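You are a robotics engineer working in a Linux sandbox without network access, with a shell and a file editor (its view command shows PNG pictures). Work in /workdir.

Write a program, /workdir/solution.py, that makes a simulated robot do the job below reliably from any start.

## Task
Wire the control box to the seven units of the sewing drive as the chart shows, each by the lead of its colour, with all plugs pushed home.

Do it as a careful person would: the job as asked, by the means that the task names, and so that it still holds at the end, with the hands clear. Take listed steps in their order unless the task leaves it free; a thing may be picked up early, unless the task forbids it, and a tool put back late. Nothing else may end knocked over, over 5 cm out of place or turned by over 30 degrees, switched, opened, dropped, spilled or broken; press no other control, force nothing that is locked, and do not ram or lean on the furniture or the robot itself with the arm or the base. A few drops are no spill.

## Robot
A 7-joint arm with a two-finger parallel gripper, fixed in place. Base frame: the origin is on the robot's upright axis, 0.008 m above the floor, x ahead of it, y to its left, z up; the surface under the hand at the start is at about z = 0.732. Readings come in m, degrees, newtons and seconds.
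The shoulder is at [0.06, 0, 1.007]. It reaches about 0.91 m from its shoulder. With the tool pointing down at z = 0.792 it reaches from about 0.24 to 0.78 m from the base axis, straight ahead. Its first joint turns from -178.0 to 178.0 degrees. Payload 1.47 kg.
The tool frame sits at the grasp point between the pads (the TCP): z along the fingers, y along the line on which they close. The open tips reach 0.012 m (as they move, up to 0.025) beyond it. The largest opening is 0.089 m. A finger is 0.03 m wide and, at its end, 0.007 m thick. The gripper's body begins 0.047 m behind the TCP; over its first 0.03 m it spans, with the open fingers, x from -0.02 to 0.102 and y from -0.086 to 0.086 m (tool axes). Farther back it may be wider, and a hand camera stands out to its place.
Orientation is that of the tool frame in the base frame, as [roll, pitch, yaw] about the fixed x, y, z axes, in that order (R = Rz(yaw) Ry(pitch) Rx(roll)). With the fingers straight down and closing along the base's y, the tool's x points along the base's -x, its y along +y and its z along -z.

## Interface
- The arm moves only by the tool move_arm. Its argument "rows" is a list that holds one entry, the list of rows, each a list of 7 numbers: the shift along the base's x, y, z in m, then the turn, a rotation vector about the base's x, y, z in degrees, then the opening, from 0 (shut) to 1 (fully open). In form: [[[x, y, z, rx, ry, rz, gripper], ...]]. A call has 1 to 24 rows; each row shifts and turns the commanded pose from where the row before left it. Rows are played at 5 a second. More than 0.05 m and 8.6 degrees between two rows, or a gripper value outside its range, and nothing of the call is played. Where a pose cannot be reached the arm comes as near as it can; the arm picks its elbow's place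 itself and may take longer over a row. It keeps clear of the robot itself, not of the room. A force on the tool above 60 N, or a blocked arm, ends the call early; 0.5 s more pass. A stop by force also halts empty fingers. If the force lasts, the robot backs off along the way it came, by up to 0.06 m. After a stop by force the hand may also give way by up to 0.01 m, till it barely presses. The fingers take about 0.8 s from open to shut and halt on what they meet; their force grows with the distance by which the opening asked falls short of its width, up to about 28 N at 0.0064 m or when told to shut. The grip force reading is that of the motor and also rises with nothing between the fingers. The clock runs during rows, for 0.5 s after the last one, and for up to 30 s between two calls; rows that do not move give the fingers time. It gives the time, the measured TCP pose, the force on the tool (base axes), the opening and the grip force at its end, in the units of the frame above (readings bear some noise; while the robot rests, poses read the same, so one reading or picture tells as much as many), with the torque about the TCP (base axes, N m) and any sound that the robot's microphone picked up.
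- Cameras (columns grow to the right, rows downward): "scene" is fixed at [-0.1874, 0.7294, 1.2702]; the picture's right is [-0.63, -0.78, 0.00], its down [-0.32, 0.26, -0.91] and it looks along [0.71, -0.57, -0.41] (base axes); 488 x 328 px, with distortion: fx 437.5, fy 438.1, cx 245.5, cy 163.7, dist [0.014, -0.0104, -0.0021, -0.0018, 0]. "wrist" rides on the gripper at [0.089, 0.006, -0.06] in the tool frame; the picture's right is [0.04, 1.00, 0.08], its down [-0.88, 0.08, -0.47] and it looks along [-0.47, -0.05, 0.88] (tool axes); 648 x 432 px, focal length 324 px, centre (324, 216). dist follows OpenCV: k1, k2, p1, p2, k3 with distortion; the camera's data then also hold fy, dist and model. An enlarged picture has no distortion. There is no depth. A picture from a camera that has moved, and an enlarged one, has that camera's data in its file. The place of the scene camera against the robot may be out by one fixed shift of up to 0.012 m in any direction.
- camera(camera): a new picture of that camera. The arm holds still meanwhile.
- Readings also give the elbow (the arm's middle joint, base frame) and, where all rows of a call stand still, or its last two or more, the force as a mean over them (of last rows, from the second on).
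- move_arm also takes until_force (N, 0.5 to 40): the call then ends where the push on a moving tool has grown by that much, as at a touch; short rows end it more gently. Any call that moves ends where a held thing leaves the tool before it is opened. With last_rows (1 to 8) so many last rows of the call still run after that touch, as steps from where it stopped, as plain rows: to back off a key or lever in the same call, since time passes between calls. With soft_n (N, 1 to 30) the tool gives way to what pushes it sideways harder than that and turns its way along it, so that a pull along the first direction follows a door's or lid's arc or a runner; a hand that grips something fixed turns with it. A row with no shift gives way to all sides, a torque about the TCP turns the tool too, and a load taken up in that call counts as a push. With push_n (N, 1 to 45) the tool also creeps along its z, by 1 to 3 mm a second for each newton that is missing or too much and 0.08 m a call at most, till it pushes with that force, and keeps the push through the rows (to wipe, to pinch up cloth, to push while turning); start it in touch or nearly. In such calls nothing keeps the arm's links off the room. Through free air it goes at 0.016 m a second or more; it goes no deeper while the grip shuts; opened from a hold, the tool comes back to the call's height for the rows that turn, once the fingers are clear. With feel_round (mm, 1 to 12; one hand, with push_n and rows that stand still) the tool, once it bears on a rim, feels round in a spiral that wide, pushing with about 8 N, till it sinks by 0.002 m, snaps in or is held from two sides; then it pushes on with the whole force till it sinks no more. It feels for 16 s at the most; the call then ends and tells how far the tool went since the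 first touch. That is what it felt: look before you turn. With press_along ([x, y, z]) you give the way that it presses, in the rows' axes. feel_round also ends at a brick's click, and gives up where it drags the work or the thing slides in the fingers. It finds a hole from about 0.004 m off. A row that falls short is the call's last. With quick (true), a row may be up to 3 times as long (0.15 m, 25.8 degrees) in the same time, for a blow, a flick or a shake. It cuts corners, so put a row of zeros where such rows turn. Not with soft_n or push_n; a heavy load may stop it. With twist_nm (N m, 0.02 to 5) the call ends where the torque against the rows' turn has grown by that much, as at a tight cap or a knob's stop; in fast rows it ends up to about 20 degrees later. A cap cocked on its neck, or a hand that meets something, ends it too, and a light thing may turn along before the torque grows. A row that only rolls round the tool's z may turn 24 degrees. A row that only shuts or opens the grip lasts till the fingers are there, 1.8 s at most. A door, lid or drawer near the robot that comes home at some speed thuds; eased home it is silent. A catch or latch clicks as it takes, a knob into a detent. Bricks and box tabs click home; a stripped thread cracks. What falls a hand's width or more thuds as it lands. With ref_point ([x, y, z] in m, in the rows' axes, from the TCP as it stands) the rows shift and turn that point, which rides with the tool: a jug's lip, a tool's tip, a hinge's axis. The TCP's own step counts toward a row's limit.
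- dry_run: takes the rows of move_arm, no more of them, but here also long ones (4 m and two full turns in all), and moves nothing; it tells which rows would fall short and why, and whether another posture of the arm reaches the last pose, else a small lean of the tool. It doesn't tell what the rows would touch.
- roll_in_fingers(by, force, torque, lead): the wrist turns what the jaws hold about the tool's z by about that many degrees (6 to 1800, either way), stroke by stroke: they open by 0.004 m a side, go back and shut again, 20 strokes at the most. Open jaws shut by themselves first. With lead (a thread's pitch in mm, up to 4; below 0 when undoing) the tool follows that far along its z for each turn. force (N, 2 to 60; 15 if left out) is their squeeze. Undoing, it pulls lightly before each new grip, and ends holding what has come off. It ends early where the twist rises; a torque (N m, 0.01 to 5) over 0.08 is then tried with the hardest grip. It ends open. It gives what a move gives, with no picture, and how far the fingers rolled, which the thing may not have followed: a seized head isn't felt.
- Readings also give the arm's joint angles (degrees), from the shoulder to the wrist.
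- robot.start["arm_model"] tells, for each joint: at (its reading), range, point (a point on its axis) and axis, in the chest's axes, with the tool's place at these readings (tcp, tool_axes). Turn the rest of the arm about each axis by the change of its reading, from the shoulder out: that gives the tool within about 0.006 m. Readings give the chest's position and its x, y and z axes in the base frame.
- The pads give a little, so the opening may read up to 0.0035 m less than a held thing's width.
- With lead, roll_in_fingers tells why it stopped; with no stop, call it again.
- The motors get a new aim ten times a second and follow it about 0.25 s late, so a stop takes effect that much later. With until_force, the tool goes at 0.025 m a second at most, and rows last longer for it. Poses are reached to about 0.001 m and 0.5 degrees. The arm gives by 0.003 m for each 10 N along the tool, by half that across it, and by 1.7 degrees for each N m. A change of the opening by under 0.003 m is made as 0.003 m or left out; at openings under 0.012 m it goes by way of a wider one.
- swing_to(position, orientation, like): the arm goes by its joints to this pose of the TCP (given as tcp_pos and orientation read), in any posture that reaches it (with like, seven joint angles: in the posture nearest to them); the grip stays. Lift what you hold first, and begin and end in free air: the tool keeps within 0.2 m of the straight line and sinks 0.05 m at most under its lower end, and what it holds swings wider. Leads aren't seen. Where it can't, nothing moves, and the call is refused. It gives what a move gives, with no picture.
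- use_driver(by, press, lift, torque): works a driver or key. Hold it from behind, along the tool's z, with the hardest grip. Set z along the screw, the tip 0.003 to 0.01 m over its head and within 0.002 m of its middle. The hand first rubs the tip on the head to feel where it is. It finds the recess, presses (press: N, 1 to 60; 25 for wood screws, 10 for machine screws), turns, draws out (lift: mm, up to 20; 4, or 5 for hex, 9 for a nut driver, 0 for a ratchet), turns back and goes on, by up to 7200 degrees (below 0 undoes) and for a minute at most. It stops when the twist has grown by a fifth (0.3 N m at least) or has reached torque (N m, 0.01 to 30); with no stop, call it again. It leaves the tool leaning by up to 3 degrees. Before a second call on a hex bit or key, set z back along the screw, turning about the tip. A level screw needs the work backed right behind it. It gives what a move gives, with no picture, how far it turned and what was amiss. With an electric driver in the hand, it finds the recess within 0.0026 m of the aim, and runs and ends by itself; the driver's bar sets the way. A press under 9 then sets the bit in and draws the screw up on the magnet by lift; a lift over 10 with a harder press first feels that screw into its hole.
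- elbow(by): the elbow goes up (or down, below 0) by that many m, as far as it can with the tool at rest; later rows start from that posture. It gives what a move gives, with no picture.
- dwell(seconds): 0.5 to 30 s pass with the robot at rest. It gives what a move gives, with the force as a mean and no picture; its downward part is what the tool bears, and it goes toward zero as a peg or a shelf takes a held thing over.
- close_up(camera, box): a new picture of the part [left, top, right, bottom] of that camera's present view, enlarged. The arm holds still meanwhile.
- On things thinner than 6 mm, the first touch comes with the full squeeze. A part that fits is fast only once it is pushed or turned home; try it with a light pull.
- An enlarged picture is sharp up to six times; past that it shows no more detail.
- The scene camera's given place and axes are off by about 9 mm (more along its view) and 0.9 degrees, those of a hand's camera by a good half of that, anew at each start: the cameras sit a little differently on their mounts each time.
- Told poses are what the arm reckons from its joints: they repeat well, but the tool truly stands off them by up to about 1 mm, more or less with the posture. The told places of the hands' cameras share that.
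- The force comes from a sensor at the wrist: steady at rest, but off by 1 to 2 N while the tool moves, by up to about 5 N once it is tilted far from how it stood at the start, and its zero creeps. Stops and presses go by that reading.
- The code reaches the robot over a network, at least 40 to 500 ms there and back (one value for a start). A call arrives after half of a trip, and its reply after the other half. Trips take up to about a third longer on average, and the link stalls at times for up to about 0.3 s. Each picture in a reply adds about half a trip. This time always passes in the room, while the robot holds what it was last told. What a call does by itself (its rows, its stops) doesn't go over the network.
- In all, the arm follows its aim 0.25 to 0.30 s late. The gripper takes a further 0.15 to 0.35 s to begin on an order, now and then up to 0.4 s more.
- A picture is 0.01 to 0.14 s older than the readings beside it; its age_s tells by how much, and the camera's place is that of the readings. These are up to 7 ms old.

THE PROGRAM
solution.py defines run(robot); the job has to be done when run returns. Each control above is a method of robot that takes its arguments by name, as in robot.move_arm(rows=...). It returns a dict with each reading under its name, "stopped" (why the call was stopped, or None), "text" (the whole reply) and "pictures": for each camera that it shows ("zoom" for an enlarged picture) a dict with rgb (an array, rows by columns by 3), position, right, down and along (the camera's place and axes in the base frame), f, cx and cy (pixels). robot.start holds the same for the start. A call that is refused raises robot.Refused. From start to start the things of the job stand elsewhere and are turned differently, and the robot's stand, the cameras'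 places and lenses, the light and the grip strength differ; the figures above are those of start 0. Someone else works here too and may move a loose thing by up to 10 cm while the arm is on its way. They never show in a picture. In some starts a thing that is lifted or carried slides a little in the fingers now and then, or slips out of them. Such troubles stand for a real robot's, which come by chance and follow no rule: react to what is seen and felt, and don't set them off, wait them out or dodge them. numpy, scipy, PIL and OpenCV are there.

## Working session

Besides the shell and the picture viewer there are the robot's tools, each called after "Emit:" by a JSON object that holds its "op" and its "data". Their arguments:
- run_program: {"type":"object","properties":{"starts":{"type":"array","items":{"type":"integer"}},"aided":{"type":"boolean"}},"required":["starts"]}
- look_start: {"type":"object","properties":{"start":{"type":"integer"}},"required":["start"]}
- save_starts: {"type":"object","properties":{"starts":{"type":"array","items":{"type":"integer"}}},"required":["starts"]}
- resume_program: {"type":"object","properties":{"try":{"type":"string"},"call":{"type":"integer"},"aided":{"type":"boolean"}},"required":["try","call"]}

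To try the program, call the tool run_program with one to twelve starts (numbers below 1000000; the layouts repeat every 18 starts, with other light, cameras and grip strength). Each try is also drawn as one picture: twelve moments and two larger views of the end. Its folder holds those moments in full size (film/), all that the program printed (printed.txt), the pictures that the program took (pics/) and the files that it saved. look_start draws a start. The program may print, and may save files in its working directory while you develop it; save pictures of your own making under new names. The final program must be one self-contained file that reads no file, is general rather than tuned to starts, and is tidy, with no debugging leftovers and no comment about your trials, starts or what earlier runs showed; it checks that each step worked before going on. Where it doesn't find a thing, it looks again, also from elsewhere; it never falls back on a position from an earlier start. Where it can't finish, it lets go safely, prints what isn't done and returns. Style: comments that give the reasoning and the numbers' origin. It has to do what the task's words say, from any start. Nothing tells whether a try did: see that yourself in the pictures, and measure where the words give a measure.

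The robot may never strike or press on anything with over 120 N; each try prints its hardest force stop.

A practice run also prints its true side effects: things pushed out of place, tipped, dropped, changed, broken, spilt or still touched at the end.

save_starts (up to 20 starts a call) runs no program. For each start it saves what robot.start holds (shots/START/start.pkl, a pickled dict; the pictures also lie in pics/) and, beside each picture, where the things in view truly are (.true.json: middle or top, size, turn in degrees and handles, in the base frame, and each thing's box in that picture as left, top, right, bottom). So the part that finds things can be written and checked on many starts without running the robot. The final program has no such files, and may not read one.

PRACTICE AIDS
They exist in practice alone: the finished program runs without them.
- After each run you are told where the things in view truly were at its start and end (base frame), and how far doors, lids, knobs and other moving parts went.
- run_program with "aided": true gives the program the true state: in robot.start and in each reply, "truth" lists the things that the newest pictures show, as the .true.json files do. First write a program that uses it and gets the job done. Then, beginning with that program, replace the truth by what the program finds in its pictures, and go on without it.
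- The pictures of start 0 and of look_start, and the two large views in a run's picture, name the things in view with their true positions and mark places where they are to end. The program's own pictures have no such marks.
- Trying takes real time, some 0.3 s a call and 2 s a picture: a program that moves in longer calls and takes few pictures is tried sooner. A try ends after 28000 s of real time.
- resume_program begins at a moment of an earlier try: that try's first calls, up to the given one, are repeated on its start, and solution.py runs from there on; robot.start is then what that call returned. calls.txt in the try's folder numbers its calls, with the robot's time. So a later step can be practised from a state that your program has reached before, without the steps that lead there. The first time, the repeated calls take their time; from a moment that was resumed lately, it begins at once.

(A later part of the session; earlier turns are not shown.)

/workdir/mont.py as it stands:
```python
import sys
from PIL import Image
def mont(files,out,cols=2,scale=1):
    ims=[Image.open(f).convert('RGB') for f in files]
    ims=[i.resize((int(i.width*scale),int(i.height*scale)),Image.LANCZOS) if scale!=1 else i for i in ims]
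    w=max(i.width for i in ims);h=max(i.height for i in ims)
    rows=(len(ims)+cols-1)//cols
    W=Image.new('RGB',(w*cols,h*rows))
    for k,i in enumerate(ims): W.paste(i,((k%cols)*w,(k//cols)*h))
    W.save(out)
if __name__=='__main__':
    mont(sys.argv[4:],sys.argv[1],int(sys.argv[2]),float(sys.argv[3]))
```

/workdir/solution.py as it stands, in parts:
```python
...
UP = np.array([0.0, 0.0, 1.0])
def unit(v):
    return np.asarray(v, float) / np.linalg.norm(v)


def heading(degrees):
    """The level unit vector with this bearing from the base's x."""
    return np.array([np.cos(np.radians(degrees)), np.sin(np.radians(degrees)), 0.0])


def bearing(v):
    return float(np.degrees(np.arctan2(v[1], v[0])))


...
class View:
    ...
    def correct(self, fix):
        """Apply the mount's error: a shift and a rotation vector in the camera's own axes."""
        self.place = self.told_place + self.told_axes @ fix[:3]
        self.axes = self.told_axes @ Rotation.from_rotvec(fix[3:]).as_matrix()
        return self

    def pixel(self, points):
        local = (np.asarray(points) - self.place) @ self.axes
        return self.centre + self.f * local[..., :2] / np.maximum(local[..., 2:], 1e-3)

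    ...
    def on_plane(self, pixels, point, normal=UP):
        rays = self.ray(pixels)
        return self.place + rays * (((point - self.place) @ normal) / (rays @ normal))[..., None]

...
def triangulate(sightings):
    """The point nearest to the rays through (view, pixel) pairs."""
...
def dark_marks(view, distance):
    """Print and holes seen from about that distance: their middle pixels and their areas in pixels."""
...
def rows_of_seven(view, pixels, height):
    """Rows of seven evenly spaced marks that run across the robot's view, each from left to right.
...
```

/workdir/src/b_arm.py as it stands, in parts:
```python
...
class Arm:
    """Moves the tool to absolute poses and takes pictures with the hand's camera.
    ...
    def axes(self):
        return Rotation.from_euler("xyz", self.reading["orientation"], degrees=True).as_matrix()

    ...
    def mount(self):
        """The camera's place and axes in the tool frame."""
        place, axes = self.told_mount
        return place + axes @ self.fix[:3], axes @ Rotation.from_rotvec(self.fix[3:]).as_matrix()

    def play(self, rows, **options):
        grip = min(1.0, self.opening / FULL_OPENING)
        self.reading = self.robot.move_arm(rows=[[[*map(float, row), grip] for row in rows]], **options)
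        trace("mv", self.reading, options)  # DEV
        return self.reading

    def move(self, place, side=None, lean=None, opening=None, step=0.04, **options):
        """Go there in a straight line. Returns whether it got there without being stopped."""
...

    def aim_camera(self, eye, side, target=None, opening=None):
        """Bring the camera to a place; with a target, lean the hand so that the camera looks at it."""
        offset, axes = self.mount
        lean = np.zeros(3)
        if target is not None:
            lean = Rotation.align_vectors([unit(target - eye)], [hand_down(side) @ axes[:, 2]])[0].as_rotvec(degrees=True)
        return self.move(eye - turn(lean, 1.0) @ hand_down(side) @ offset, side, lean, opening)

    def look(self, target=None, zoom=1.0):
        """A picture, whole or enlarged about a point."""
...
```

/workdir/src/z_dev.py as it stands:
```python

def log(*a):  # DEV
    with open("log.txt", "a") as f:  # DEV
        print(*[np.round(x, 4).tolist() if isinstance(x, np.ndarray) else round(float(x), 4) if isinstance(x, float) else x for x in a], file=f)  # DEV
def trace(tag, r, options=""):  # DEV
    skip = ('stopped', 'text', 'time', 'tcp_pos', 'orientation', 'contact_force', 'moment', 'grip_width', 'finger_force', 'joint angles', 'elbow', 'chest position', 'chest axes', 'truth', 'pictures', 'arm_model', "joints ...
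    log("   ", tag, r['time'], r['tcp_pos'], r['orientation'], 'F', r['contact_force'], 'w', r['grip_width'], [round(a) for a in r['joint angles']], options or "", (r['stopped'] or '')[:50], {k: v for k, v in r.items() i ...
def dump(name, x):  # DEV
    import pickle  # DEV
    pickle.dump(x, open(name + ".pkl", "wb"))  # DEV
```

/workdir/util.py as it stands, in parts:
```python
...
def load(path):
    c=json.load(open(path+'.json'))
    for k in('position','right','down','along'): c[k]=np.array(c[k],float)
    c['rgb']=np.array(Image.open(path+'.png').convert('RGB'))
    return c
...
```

```bash
cd /workdir
python3 - <<'EOF'
s=open('src/b_arm.py').read()
s=s.replace('''    def aim_camera(''','''    def relax(self):
        """Bring the elbow back over the shoulder. It wanders sideways in long moves, toward the joints' limits."""
        joints, round_base = self.reading["joint angles"], bearing(self.aim)
        if abs(joints[2]) > 30 or abs(joints[4]) > 60:
            try:
                self.reading = self.robot.swing_to(
                    position=self.aim.tolist(), orientation=Rotation.from_matrix(self.aim_axes).as_euler("xyz", degrees=True).tolist(),
                    like=[round_base, 0, 0, joints[3], 0, 60, round_base - self.side])
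                trace("swing", self.reading)  # DEV
            except self.robot.Refused:
                self.reading = self.robot.elbow(by=0.2)
                trace("elbow", self.reading)  # DEV
            self.play([[0] * 6])

    def travel(self, place, side=None, lean=None, opening=None):
        """A long move through free air, with nothing in the hand."""
        for _ in range(2):
            arrived = self.move(place, side, lean, opening)
            self.relax()
            if arrived:
                break
        return arrived

    def aim_camera(''')
s=s.replace("return self.move(eye - turn","return self.travel(eye - turn")
open('src/b_arm.py','w').write(s)
EOF
cat > src/d_survey.py <<'EOF'

class Trouble(Exception):
    """Something that the job cannot go on without was not found."""


class Socket:
    def __init__(self, name, place, area):
        self.name, self.place = name, place
        # The holes measure about 14, 29 and 115 square millimetres.
        self.kind = "jack" if area < 21e-6 else "barrel" if area < 58e-6 else "flat"
        self.colour = None
        self.filled = False


class Bench:
    """The row of sockets. Bench coordinates run from port 4: to the left, out from the faces, up from the top."""

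    SOCKET_HEIGHT = 0.0445

    def __init__(self, ports):
        self.left = unit((ports[0] - ports[-1]) * (1, 1, 0))
        self.inward = np.cross(self.left, UP)
        self.facing = bearing(self.inward)
        self.origin = ports.mean(0) - UP * self.SOCKET_HEIGHT
        self.basis = np.stack([self.left, -self.inward, UP])

    def at(self, *where):
        return self.origin + np.stack(np.broadcast_arrays(*where), -1) @ self.basis

    def locate(self, points):
        return (points - self.origin) @ self.basis.T


class Survey:
    """Finds the box and the units, and measures how the hand's camera really sits on its mount."""

    def __init__(self, arm):
        self.arm = arm
        # The faces are seen from the robot's side; 50 degrees off that keeps the wrist clear of its limit.
        self.hand = 130.0 * np.sign(arm.side)
        self.shots = []
        self.bench = None

    def shoot(self, target, out, up, left, zoom=1.0):
        """A picture of a point from that far out from the faces, above it and to its left."""
        eye = target + np.array([left, out, up]) @ self.bench.basis
        self.arm.aim_camera(eye, bearing(target) + self.hand, target)
        return self.note(self.arm.look(target, zoom), target)

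    def note(self, view, target):
        view.marks, view.areas = dark_marks(view, np.linalg.norm(target - view.place))
        self.shots.append(view)
        return view

    def find_box_roughly(self):
        view, first = self.arm.first_view, bearing(self.arm.place)
        for step in (0, 35, -35, 70, -70, 18, -18, 52, -52, None):
            marks, _ = dark_marks(view, 0.38)
            height = self.arm.first_view.place[2] * 0 + 0.82
            rows = rows_of_seven(view, marks, height)
            if rows:
                row = np.mean([view.on_plane(marks[r], UP * height) for r in rows], 0)
                self.bench = Bench(row + unit(row[3] * (1, 1, 0)) * 0.01 - UP * 0.035)
                return
            if step is not None:
                way = heading(first + step)
                self.arm.aim_camera(way * 0.36 + UP * 1.10, first + step + self.hand, way * 0.62 + UP * 0.78)
                view = self.arm.look()
        raise Trouble("the control box was not found")

    def find_box(self):
        """The seven sockets and the two rows of digits, from two pictures that show all three rows."""
        seen = []
        for out, up, left in ((0.24, 0.24, 0.06), (0.17, 0.20, -0.06), (0.26, 0.26, -0.05), (0.2, 0.26, 0.08), (0.28, 0.22, 0.0), (0.18, 0.16, 0.0)):
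            middle = self.bench.at(0, 0, 0.06)
            view = self.shoot(middle, out, up, left, 1.4)
            rows = rows_of_seven(view, view.marks, middle[2])
            log("box rows", len(rows))  # DEV
            if len(rows) == 3:
                rows.sort(key=lambda row: -self.bench.locate(view.on_plane(view.marks[row], middle))[:, 1].mean())
                seen.append((view, view.marks[np.concatenate(rows)]))
            if len(seen) >= 2:
                self.landmarks = np.array([triangulate([(v, px[k]) for v, px in seen[-2:]]) for k in range(21)])
                self.bench = Bench(self.landmarks[:7])
                return
        raise Trouble("the control box's ports were not made out")

    def circle_box(self):
        """Look at the box's top with the hand turned all ways: the mount's error turns with it, the box does not."""
        top = self.landmarks[17]
        for share, rise in ((0.7, 0.2), (-0.7, 0.2), (0.0, 0.16)):
            side = bearing(top) + share * self.hand
            self.arm.aim_camera(top + heading(side) * 0.05 + UP * rise, side)
            self.note(self.arm.look(top, 1.2), top)

    def adjust(self, gates):
        """Fit the mount's error and the landmarks to all pictures, pairing marks ever more strictly."""
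        fix = self.arm.fix
        for gate in gates:
            pairs = []
            for view in self.shots:
                expected = view.correct(fix).pixel(self.landmarks)
                miss = np.linalg.norm(expected[:, None] - view.marks[None], axis=2)
                reach = gate * view.f / np.linalg.norm(self.landmarks - view.place, axis=1)
                near = np.flatnonzero(miss.min(1, initial=1e9) < reach)
                # A lone mark near a landmark's place is likelier chance than a sighting.
                near = near[(near >= 21) | (np.sum(near < 21) >= 4)]
                if len(near):
                    pairs.append((view, near, view.marks[miss[near].argmin(1)]))

            def misfit(x):
                points = x[6:].reshape(-1, 3)
                parts = [(v.correct(x[:6]).pixel(points[k]) - px) / v.f * np.linalg.norm(points[k] - v.place, axis=1)[:, None] for v, k, px in pairs]
                # Errors in units of the arm's own scatter, 0.2 mm, and weak ties to the values so far.
                return np.concatenate([p.ravel() / 2e-4 for p in parts] + [x[:6] / 0.01, (points - self.landmarks).ravel() / 0.01])

            solution = least_squares(misfit, np.concatenate([fix, self.landmarks.ravel()]), loss="soft_l1", x_scale=1e-3, ftol=1e-5)
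            fix, self.landmarks = solution.x[:6], solution.x[6:].reshape(-1, 3)
            log("adjust", gate, sum(len(k) for _, k, _ in pairs), len(pairs), fix * 1e3, float(np.median(np.abs(solution.fun))))  # DEV
        self.arm.fix = fix
        for view in self.shots:
            view.correct(fix)
        self.bench = Bench(self.landmarks[:7])

    def face_area(self, view, index, place):
        """The true area of a mark on a front face."""
        ray = view.ray(view.marks[index])
        return view.areas[index] * (np.linalg.norm(place - view.place) / view.f) ** 2 * (ray @ view.axes[:, 2]) ** 3 / abs(ray @ self.bench.inward)

    def unit_holes(self):
        """Marks beside the box that two pictures both put at the sockets' height and in the line of the faces."""
        level = self.landmarks[:7].mean(0)
        found = []
        for view in self.shots:
            places = view.on_plane(view.marks, level)
            left, out, _ = self.bench.locate(places).T
            frontal = view.ray(view.marks) @ self.bench.inward > 0.4
            for k in np.flatnonzero(frontal & (np.abs(out) < 0.008) & (np.abs(left) > 0.14) & (np.abs(left) < 0.6)):
                if 7e-6 < self.face_area(view, k, places[k]) < 170e-6:
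                    found.append((view, places[k]))
        holes = []
        for view, place in found:
            same = [p for v, p in found if np.linalg.norm(p - place) < 0.0018]
            if len(same) >= 2:
                holes.append((len(same), np.mean(same, 0)))
        kept = []
        for _, place in sorted(holes, key=lambda hole: -hole[0]):
            if all(np.linalg.norm(place - other) > 0.04 for other in kept):
                kept.append(place)
        return sorted(kept, key=lambda place: -self.bench.locate(place)[0])

    def shoot_units(self, out, up, slant):
        for way in (-1, 1):
            way *= np.sign(self.hand)
            self.shoot(self.bench.at(way * 0.25, 0, 0.045), out + 0.04, up + 0.05, -way * (0.09 + slant), 1.5)
            self.shoot(self.bench.at(way * 0.33, 0, 0.045), out, up, -way * (0.03 + slant), 1.2)

    def sightings(self, place):
        """The pictures that show a mark at this place on a front face, the most telling first."""
        seen = []
        for view in self.shots:
            miss = np.linalg.norm(view.marks - view.pixel(place), axis=1)
            detail = view.f / np.linalg.norm(place - view.place)
            square_on = unit(place - view.place) @ self.bench.inward
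            if square_on > 0.4 and miss.min(initial=1e9) < 0.001 * detail:
                seen.append((detail * square_on, view, self.face_area(view, miss.argmin(), place)))
        return sorted(seen, key=lambda s: -s[0])

    def run(self):
        self.find_box_roughly()
        self.find_box()
        chart_middle = self.bench.at(0, -0.2, 0.13)
        self.arm.aim_camera(self.bench.at(0, 0.22, 0.33), bearing(chart_middle) + self.hand, chart_middle)
        self.charts = [self.arm.look(chart_middle, 1.6)]
        self.shoot_units(0.19, 0.16, 0.0)
        self.circle_box()
        dump("survey", (self.shots, self.charts, self.landmarks, self.bench))  # DEV
        self.adjust((0.009, 0.004, 0.0015))
        holes = self.unit_holes()
        self.landmarks = np.vstack([self.landmarks, holes])
        self.adjust((0.0015,))
        for place in [*self.landmarks[:7], *self.landmarks[21:]]:
            log(self.bench.locate(place), [round(s[2] * 1e6) for s in self.sightings(place)])  # DEV

EOF
cat > e7.py <<'EOF'
def run(robot):
    arm=Arm(robot)
    s=Survey(arm);s.run();b=s.bench
    log('origin',b.origin,b.facing)
    V=[]
    for l in (.33,0,-.33):
        arm.aim_camera(b.at(l,.05,.30),b.facing);V.append(arm.look());V.append(arm.look(b.at(l,.17,0),1.3))
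    T=[t for t in robot.camera(camera='scene')['truth']]+robot.start['truth']
    dump('over',(V,b,arm.fix,T))
EOF
sed -i 's/^    import pickle  # DEV/    import pickle, types  # DEV\n    def conv(o):  # DEV\n        if isinstance(o, (list, tuple)): return [conv(a) for a in o]  # DEV\n        if isinstance(o, dict): return {k: conv(a) for k, a in o.items()}  # DEV\n        if hasattr(o, "__dict__"): return {"__c": type(o).__name__, **{k: conv(a) for k, a in o.__dict__.items() if k not in ("arm", "robot")}}  # DEV\n        return o  # DEV\n    x = conv(x)  # DEV/' src/z_dev.py
cat > dev.py <<'EOF'
import glob,pickle,sys,time
for _f in sorted(glob.glob('/workdir/src/*.py')): exec(compile(open(_f).read(),_f,'exec'))
from PIL import Image
np.set_printoptions(precision=4,suppress=True,linewidth=170)
def log(*a): print(*[np.round(x,4).tolist() if isinstance(x,np.ndarray) else round(float(x),4) if isinstance(x,float) else x for x in a])
def dump(*a): pass
def undump(path):
    def conv(o):
        if isinstance(o,list): return [conv(a) for a in o]
        if isinstance(o,dict):
            d={k:conv(a) for k,a in o.items() if k!='__c'}
            if '__c' in o:
                x=object.__new__(globals()[o['__c']]);x.__dict__.update(d);return x
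            return d
        return o
    return conv(pickle.load(open(path,'rb')))
def grid(ims,cols,out='v/m.png',scale=1):
    ims=[np.clip(i,0,255).astype(np.uint8) for i in ims];ims=[np.dstack([i]*3) if i.ndim==2 else i for i in ims]
    if scale!=1: ims=[cv2.resize(i,None,fx=scale,fy=scale,interpolation=cv2.INTER_AREA if scale<1 else cv2.INTER_CUBIC) for i in ims]
    h=max(i.shape[0] for i in ims)+2;w=max(i.shape[1] for i in ims)+2
    W=np.zeros((h*((len(ims)+cols-1)//cols),w*cols,3),np.uint8)
    for k,i in enumerate(ims): W[k//cols*h:k//cols*h+i.shape[0],k%cols*w:k%cols*w+i.shape[1]]=i
    Image.fromarray(W).save('/workdir/'+out)
EOF
cat src/*.py e7.py > solution.py
```

```text
(no output)
```

Emit:
{"op": "run_program", "data": {"starts": [11,16], "aided": true}}

```text
start 11: the program ran to its end; ended at 82 s after 49 calls; force stops 0; side effects: none; picture: runs/010_start11/film.png
truly, at the start (base frame, m): blue lead middle [0.207, 0.506, 0.754]; blue plug middle [0.029, 0.656, 0.755], turned 17.0 degrees; blue plug middle [0.438, 0.424, 0.755], turned -123.0 degrees; green lead middle [0.313, 0.438, 0.754]; green plug middle [0.111, 0.593, 0.755], turned 45.0 degrees; green plug middle [0.481, 0.264, 0.755], turned -177.0 degrees; yellow lead middle [0.122, 0.358, 0.753]; yellow plug middle [-0.081, 0.471, 0.755], turned 94.0 degrees; yellow plug middle [0.288, 0.174, 0.755], turned -117.0 degrees; red lead middle [0.304, 0.433, 0.754]; red plug middle [0.165, 0.642, 0.755], turned 55.0 degrees; red plug middle [0.448, 0.224, 0.755], turned -156.0 degrees; white lead middle [0.245, 0.256, 0.752]; white plug middle [0.036, 0.402, 0.755], turned 55.0 degrees; white plug middle [0.452, 0.107, 0.755], turned -125.0 degrees;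 orange lead middle [0.23, 0.481, 0.753]
truly, at the end (base frame, m): blue lead middle [0.207, 0.506, 0.754]; blue plug middle [0.029, 0.656, 0.755], turned 17.0 degrees; blue plug middle [0.438, 0.424, 0.755], turned -123.0 degrees; green lead middle [0.313, 0.438, 0.754]; green plug middle [0.111, 0.593, 0.755], turned 45.0 degrees; green plug middle [0.481, 0.264, 0.755], turned -177.0 degrees; yellow lead middle [0.122, 0.358, 0.753]; yellow plug middle [-0.081, 0.471, 0.755], turned 94.0 degrees; yellow plug middle [0.288, 0.174, 0.755], turned -117.0 degrees; red lead middle [0.304, 0.433, 0.754]; red plug middle [0.165, 0.642, 0.755], turned 55.0 degrees; red plug middle [0.448, 0.224, 0.755], turned -156.0 degrees; white lead middle [0.245, 0.256, 0.752]; white plug middle [0.036, 0.402, 0.755], turned 55.0 degrees; white plug middle [0.452, 0.107, 0.755], turned -125.0 degrees; orange lead middle [0.23, 0.481, 0.753]

start 16: the program crashed; ended at 78 s after 43 calls; force stops 0; side effects: none; picture: runs/010_start16/film.png
truly, at the start (base frame, m): blue lead middle [0.516, 0.164, 0.752]; blue plug middle [0.558, 0.417, 0.755], turned -9.0 degrees; blue plug middle [0.465, -0.089, 0.755], turned 169.0 degrees; green lead middle [0.545, -0.027, 0.752]; green plug middle [0.585, 0.225, 0.755], turned -14.0 degrees; green plug middle [0.579, -0.265, 0.755], turned -140.0 degrees; yellow lead middle [0.505, 0.15, 0.753]; yellow plug middle [0.597, 0.387, 0.755], turned -6.0 degrees; yellow plug middle [0.4, -0.084, 0.755], turned 147.0 degrees; red lead middle [0.542, -0.091, 0.754]; red plug middle [0.552, 0.158, 0.755], turned -8.0 degrees; red plug middle [0.446, -0.311, 0.755], turned 136.0 degrees; white lead middle [0.367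, -0.142, 0.752]; white plug middle [0.393, 0.1, 0.755], turned -29.0 degrees; white plug middle [0.422, -0.388, 0.755], turned -170.0 degrees; orange lead middle [0.604, 0.1, 0.752]
truly, at the end (base frame, m): blue lead middle [0.516, 0.164, 0.752]; blue plug middle [0.558, 0.417, 0.755], turned -9.0 degrees; blue plug middle [0.465, -0.089, 0.755], turned 169.0 degrees; green lead middle [0.545, -0.027, 0.752]; green plug middle [0.585, 0.225, 0.755], turned -14.0 degrees; green plug middle [0.579, -0.265, 0.755], turned -140.0 degrees; yellow lead middle [0.505, 0.15, 0.753]; yellow plug middle [0.597, 0.387, 0.755], turned -6.0 degrees; yellow plug middle [0.4, -0.084, 0.755], turned 147.0 degrees; red lead middle [0.542, -0.091, 0.754]; red plug middle [0.552, 0.158, 0.755], turned -8.0 degrees; red plug middle [0.446, -0.311, 0.755], turned 136.0 degrees; white lead middle [0.367, -0.142, 0.752]; white plug middle [0.393, 0.1, 0.755], turned -29.0 degrees; white plug middle [0.422, -0.388, 0.755], turned -170.0 degrees; orange lead middle [0.604, 0.1, 0.752]
Traceback (most recent call last):
  File "solution.py", line 487, in run
    s=Survey(arm);s.run();b=s.bench
                  ~~~~~^^
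  File "solution.py", line 464, in run
    self.landmarks = np.vstack([self.landmarks, holes])
                     ~~~~~~~~~^^^^^^^^^^^^^^^^^^^^^^^^^
ValueError: all the input array dimensions except for the concatenation axis must match exactly, but along dimension 1, the array at index 0 has size 3 and the array at index 1 has size 0
```

```bash
cd /workdir && for D in $(ls -d runs/* | tail -2); do grep -v "^    " $D/log.txt; grep -c swing $D/log.txt; grep -E "reach|elbow" $D/log.txt | cut -c1-200; done; python3 mont.py v/m.png 4 0.7 $(ls $D/pics/*.png | tail -17 | head -16)
```

```text
box rows 3
box rows 3
adjust 0.009 58 5 [3.8309, -3.1819, 2.3075, -0.7711, 3.4321, 5.8733] 0.1457
adjust 0.004 69 7 [4.626, -2.1361, 1.928, -0.9428, 2.2897, 6.3243] 0.1286
adjust 0.0015 69 7 [4.6305, -2.1339, 1.9218, -0.9584, 2.2785, 6.327] 0.1236
adjust 0.0015 88 9 [4.7253, -2.117, 1.9748, -0.797, 1.8638, 6.1685] 0.1285
[0.1003, -0.0, 0.0448] [100, 93, 91]
[0.0669, 0.0001, 0.0447] [13, 13, 13]
[0.0335, -0.0, 0.0444] [13, 13]
[0.0001, -0.0, 0.0445] [27, 27]
[-0.0334, 0.0001, 0.0446] [28, 27]
[-0.0669, -0.0001, 0.0442] [28, 27, 27]
[-0.1004, -0.0, 0.0443] [100, 101, 98]
[0.3749, -0.0007, 0.0447] [100, 99]
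[0.27, -0.0004, 0.0447] [13, 14, 14]
[0.185, -0.0002, 0.0445] [13, 13, 13, 15]
[-0.1851, 0.0003, 0.0444] [29, 29, 28]
[-0.2652, 0.0008, 0.0447] [29, 30]
[-0.3401, 0.0008, 0.0447] [28, 28]
[-0.4198, 0.0014, 0.045] [103, 104]
origin [0.3194, 0.538, 0.7469] 49.6254
7
box rows 3
box rows 3
adjust 0.009 47 3 [-0.6492, -1.0161, 9.3571, -10.2806, -12.4932, 0.9387] 0.4193
adjust 0.004 46 3 [-0.2944, 0.604, 8.8741, -9.171, -15.8483, 12.1631] 0.2889
adjust 0.0015 42 2 [-2.3691, -1.4627, 8.3319, -11.2489, -17.9024, 55.0415] 0.3152
9
```

View /workdir/v/m.png

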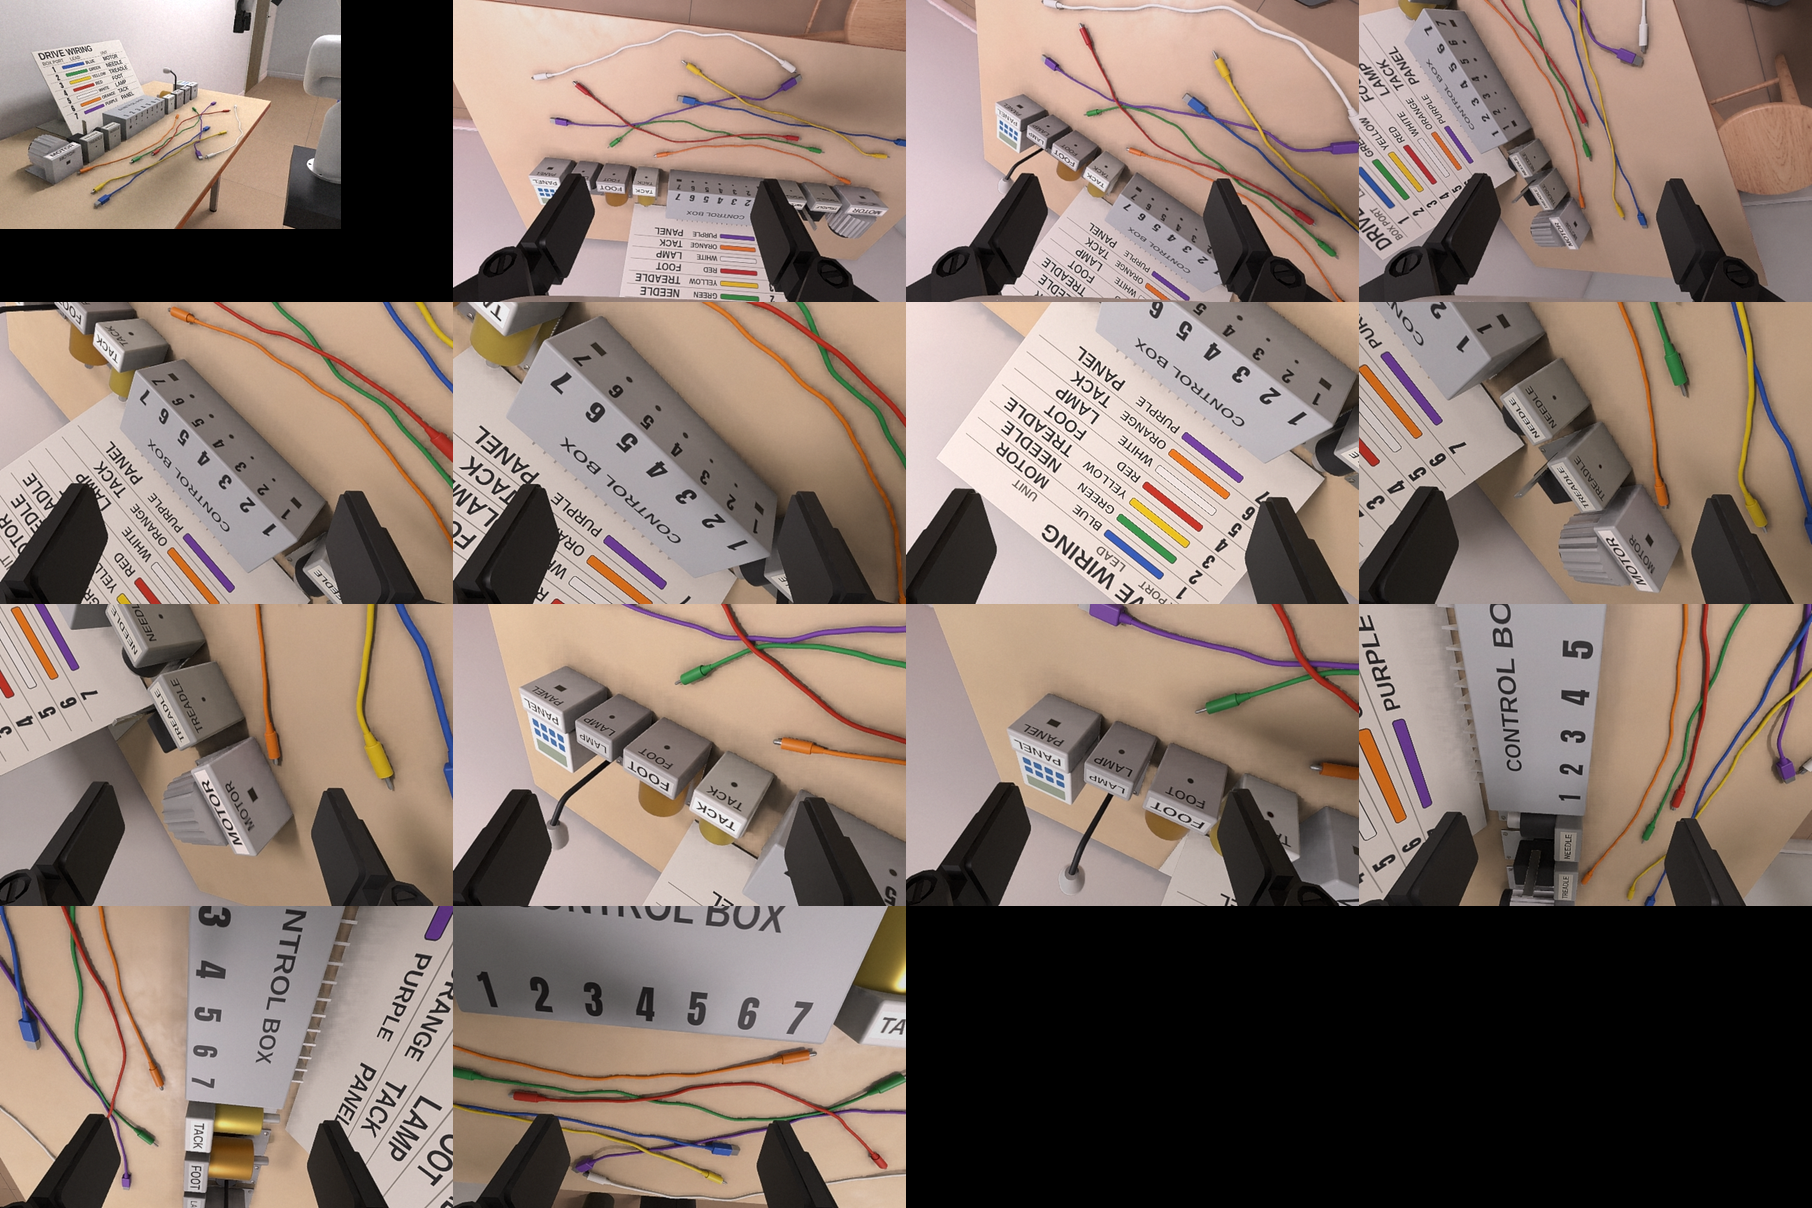

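```bash
cd /workdir && ls && cat src/a_head.py src/b_arm.py
```

```text
ba0.py
cal0.npy
dev.py
e1.py
e2.py
e3.py
e4.py
e5.py
e6.py
e7.py
kin.py
mk.sh
mont.py
pics
runs
shots
solution.py
src
start0
t_rough.py
util.py
v
xlib.py
import cv2
import numpy as np
from scipy import ndimage
from scipy.optimize import least_squares, linear_sum_assignment, minimize
from scipy.spatial.transform import Rotation

UP = np.array([0.0, 0.0, 1.0])


def unit(v):
    return np.asarray(v, float) / np.linalg.norm(v)


def heading(degrees):
    """The level unit vector with this bearing from the base's x."""
    return np.array([np.cos(np.radians(degrees)), np.sin(np.radians(degrees)), 0.0])


def bearing(v):
    return float(np.degrees(np.arctan2(v[1], v[0])))


def wrap(degrees):
    return (degrees + 180.0) % 360.0 - 180.0


def turn(axis, degrees):
    return Rotation.from_rotvec(np.asarray(axis, float) * degrees, degrees=True).as_matrix()


def hand_down(side):
    """Tool axes with the fingers straight down and the camera's side (tool x) at this bearing."""
    return turn(UP, side) @ np.diag([1.0, -1.0, -1.0])


def disc(radius):
    size = 2 * int(round(radius)) + 1
    return cv2.getStructuringElement(cv2.MORPH_ELLIPSE, (size, size))


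class View:
    """A picture with its pinhole camera. Pixel centres lie at half numbers."""

    def __init__(self, picture, fix=None):
        self.rgb = picture["rgb"]
        self.f, self.centre = picture["f"], np.array([picture["cx"], picture["cy"]])
        self.size = np.array(self.rgb.shape[1::-1])
        self.told_place = np.array(picture["position"], float)
        told = np.stack([picture[k] for k in ("right", "down", "along")], 1)
        self.told_axes = Rotation.from_matrix(told).as_matrix()
        self.correct(np.zeros(6) if fix is None else fix)

    def correct(self, fix):
        """Apply the mount's error: a shift and a rotation vector in the camera's own axes."""
        self.place = self.told_place + self.told_axes @ fix[:3]
        self.axes = self.told_axes @ Rotation.from_rotvec(fix[3:]).as_matrix()
        return self

    def pixel(self, points):
        local = (np.asarray(points) - self.place) @ self.axes
        return self.centre + self.f * local[..., :2] / np.maximum(local[..., 2:], 1e-3)

    def shows(self, points, margin=0):
        px = self.pixel(points)
        return np.all((px >= margin) & (px <= self.size - margin), axis=-1)

    def ray(self, pixels):
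        flat = (np.asarray(pixels, float) - self.centre) / self.f
        rays = np.concatenate([flat, np.ones_like(flat[..., :1])], -1) @ self.axes.T
        return rays / np.linalg.norm(rays, axis=-1, keepdims=True)

    def on_plane(self, pixels, point, normal=UP):
        rays = self.ray(pixels)
        return self.place + rays * (((point - self.place) @ normal) / (rays @ normal))[..., None]

    def sample(self, points, image=None):
        """The picture (or an image of its size) at a two-dimensional array of points."""
        px = (self.pixel(points) - 0.5).astype(np.float32)
        image = self.rgb if image is None else image
        return cv2.remap(image, px[..., 0], px[..., 1], cv2.INTER_LINEAR, borderMode=cv2.BORDER_REPLICATE)


def triangulate(sightings):
    """The point nearest to the rays through (view, pixel) pairs."""
    lhs, rhs = np.zeros((3, 3)), np.zeros(3)
    for view, pixel in sightings:
        ray = view.ray(pixel)
        across = np.eye(3) - np.outer(ray, ray)
        lhs += across
        rhs += across @ view.place
    return np.linalg.solve(lhs, rhs)


FULL_OPENING = 0.0888


class Arm:
    """Moves the tool to absolute poses and takes pictures with the hand's camera.

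    A pose is a place, the bearing of the camera's side of the hand, and a lean (a rotation vector in
    degrees). The wrist's last joint reads about the place's bearing less that side, so keeping the two
    within half a turn of each other keeps the joint in its range.
    """

    def __init__(self, robot):
        self.robot, self.reading = robot, robot.start
        self.aim, self.aim_axes = self.place, self.axes
        self.rests = 3
        self.opening = FULL_OPENING
        self.side = bearing(self.axes[:, 0]) % 360.0 - (360.0 if self.reading["joint angles"][6] > 0 else 0.0)
        self.lean = np.zeros(3)
        self.fix = np.zeros(6)
        self.first_view = View(robot.start["pictures"]["wrist"])
        self.told_mount = self.axes.T @ (self.first_view.told_place - self.place), self.axes.T @ self.first_view.told_axes

    @property
    def place(self):
        return np.array(self.reading["tcp_pos"], float)

    @property
    def axes(self):
        return Rotation.from_euler("xyz", self.reading["orientation"], degrees=True).as_matrix()

    @property
    def force(self):
        return np.array(self.reading.get("mean force", self.reading["contact_force"]), float)

    @property
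    def width(self):
        return self.reading["grip_width"]

    @property
    def mount(self):
        """The camera's place and axes in the tool frame."""
        place, axes = self.told_mount
        return place + axes @ self.fix[:3], axes @ Rotation.from_rotvec(self.fix[3:]).as_matrix()

    def play(self, rows, **options):
        grip = min(1.0, self.opening / FULL_OPENING)
        self.reading = self.robot.move_arm(rows=[[[*map(float, row), grip] for row in rows]], **options)
        trace("mv", self.reading, options)  # DEV
        return self.reading

    def move(self, place, side=None, lean=None, opening=None, step=0.04, **options):
        """Go there in a straight line. Returns whether it got there without being stopped."""
        place = np.array(place, float)
        side = self.side if side is None else bearing(place) + wrap(side - bearing(place))
        lean = self.lean if lean is None else np.array(lean, float)
        self.opening = self.opening if opening is None else opening
        swing = abs(side - self.side) + np.linalg.norm(lean - self.lean)
        count = int(max(1, np.ceil(np.linalg.norm(place - self.aim) / step), np.ceil(swing / min(7.5, 300 * step))))
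        poses = np.linspace([*self.aim, self.side, *self.lean], [*place, side, *lean], count + 1)[1:]
        for first in range(0, count, 22):
            part = poses[first:first + 22]
            start, rows = np.array([*self.aim, self.side, *self.lean]), []
            for pose in part:
                axes = turn(pose[4:], 1.0) @ hand_down(pose[3])
                rows.append([*(pose[:3] - self.aim), *Rotation.from_matrix(axes @ self.aim_axes.T).as_rotvec(degrees=True)])
                self.aim, self.aim_axes, self.side, self.lean = pose[:3], axes, pose[3], pose[4:]
            self.play(rows + [[0] * 6], **options)
            if self.reading["stopped"] or any("out of reach" in key for key in self.reading):
                self.note_stop(start, part[-1])
                return False
        if np.linalg.norm(self.force) < 2.0:
            # At rest in free air the tool stands at its aim but for a scatter of half a millimetre.
            self.rests = min(self.rests + 1, 5) if np.linalg.norm(self.place - self.aim) < 0.003 else 1
            self.aim = self.aim + (self.place - self.aim) / self.rests
            error = Rotation.from_matrix(self.axes @ self.aim_axes.T).as_rotvec()
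            self.aim_axes = Rotation.from_rotvec(error / self.rests).as_matrix() @ self.aim_axes
        return True

    def note_stop(self, start, end):
        """After a stop the robot's aim lies on the line of the rows, as far along as the tool got."""
        line = end - start
        share = np.clip((self.place - start[:3]) @ line[:3] / max(line[:3] @ line[:3], 1e-9), 0.0, 1.0)
        pose = start + share * line
        self.aim, self.side, self.lean, self.rests = pose[:3], pose[3], pose[4:], 0
        if np.abs(line[3:]).max() > 0.5:
            self.side += wrap(bearing((turn(self.lean, -1.0) @ self.axes)[:, 0]) - self.side)
            self.aim_axes = self.axes

    def shift(self, by, **options):
        return self.move(self.aim + by, **options)

    def grip(self, opening):
        self.opening = opening
        self.play([[0] * 6] * 2)

    def relax(self):
        """Bring the elbow back over the shoulder. It wanders sideways in long moves, toward the joints' limits."""
        joints, round_base = self.reading["joint angles"], bearing(self.aim)
        if abs(joints[2]) > 30 or abs(joints[4]) > 60:
            try:
                self.reading = self.robot.swing_to(
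                    position=self.aim.tolist(), orientation=Rotation.from_matrix(self.aim_axes).as_euler("xyz", degrees=True).tolist(),
                    like=[round_base, 0, 0, joints[3], 0, 60, round_base - self.side])
                trace("swing", self.reading)  # DEV
            except self.robot.Refused:
                self.reading = self.robot.elbow(by=0.2)
                trace("elbow", self.reading)  # DEV
            self.play([[0] * 6])

    def travel(self, place, side=None, lean=None, opening=None):
        """A long move through free air, with nothing in the hand."""
        for _ in range(2):
            arrived = self.move(place, side, lean, opening)
            self.relax()
            if arrived:
                break
        return arrived

    def aim_camera(self, eye, side, target=None, opening=None):
        """Bring the camera to a place; with a target, lean the hand so that the camera looks at it."""
        offset, axes = self.mount
        lean = np.zeros(3)
        if target is not None:
            lean = Rotation.align_vectors([unit(target - eye)], [hand_down(side) @ axes[:, 2]])[0].as_rotvec(degrees=True)
        return self.travel(eye - turn(lean, 1.0) @ hand_down(side) @ offset, side, lean, opening)

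    def look(self, target=None, zoom=1.0):
        """A picture, whole or enlarged about a point."""
        if target is None:
            return View(self.robot.camera(camera="wrist")["pictures"]["wrist"], self.fix)
        offset, axes = self.mount
        local = (self.axes @ axes).T @ (target - self.place - self.axes @ offset)
        whole = self.first_view
        size = np.round(whole.size / zoom / (3, 2)) * (3, 2)
        corner = np.clip(np.round(whole.centre + whole.f * local[:2] / local[2] - size / 2), 0, whole.size - size)
        box = [int(x) for x in (*corner, *(corner + size))]
        return View(self.robot.close_up(camera="wrist", box=box)["pictures"]["zoom"], self.fix)
```

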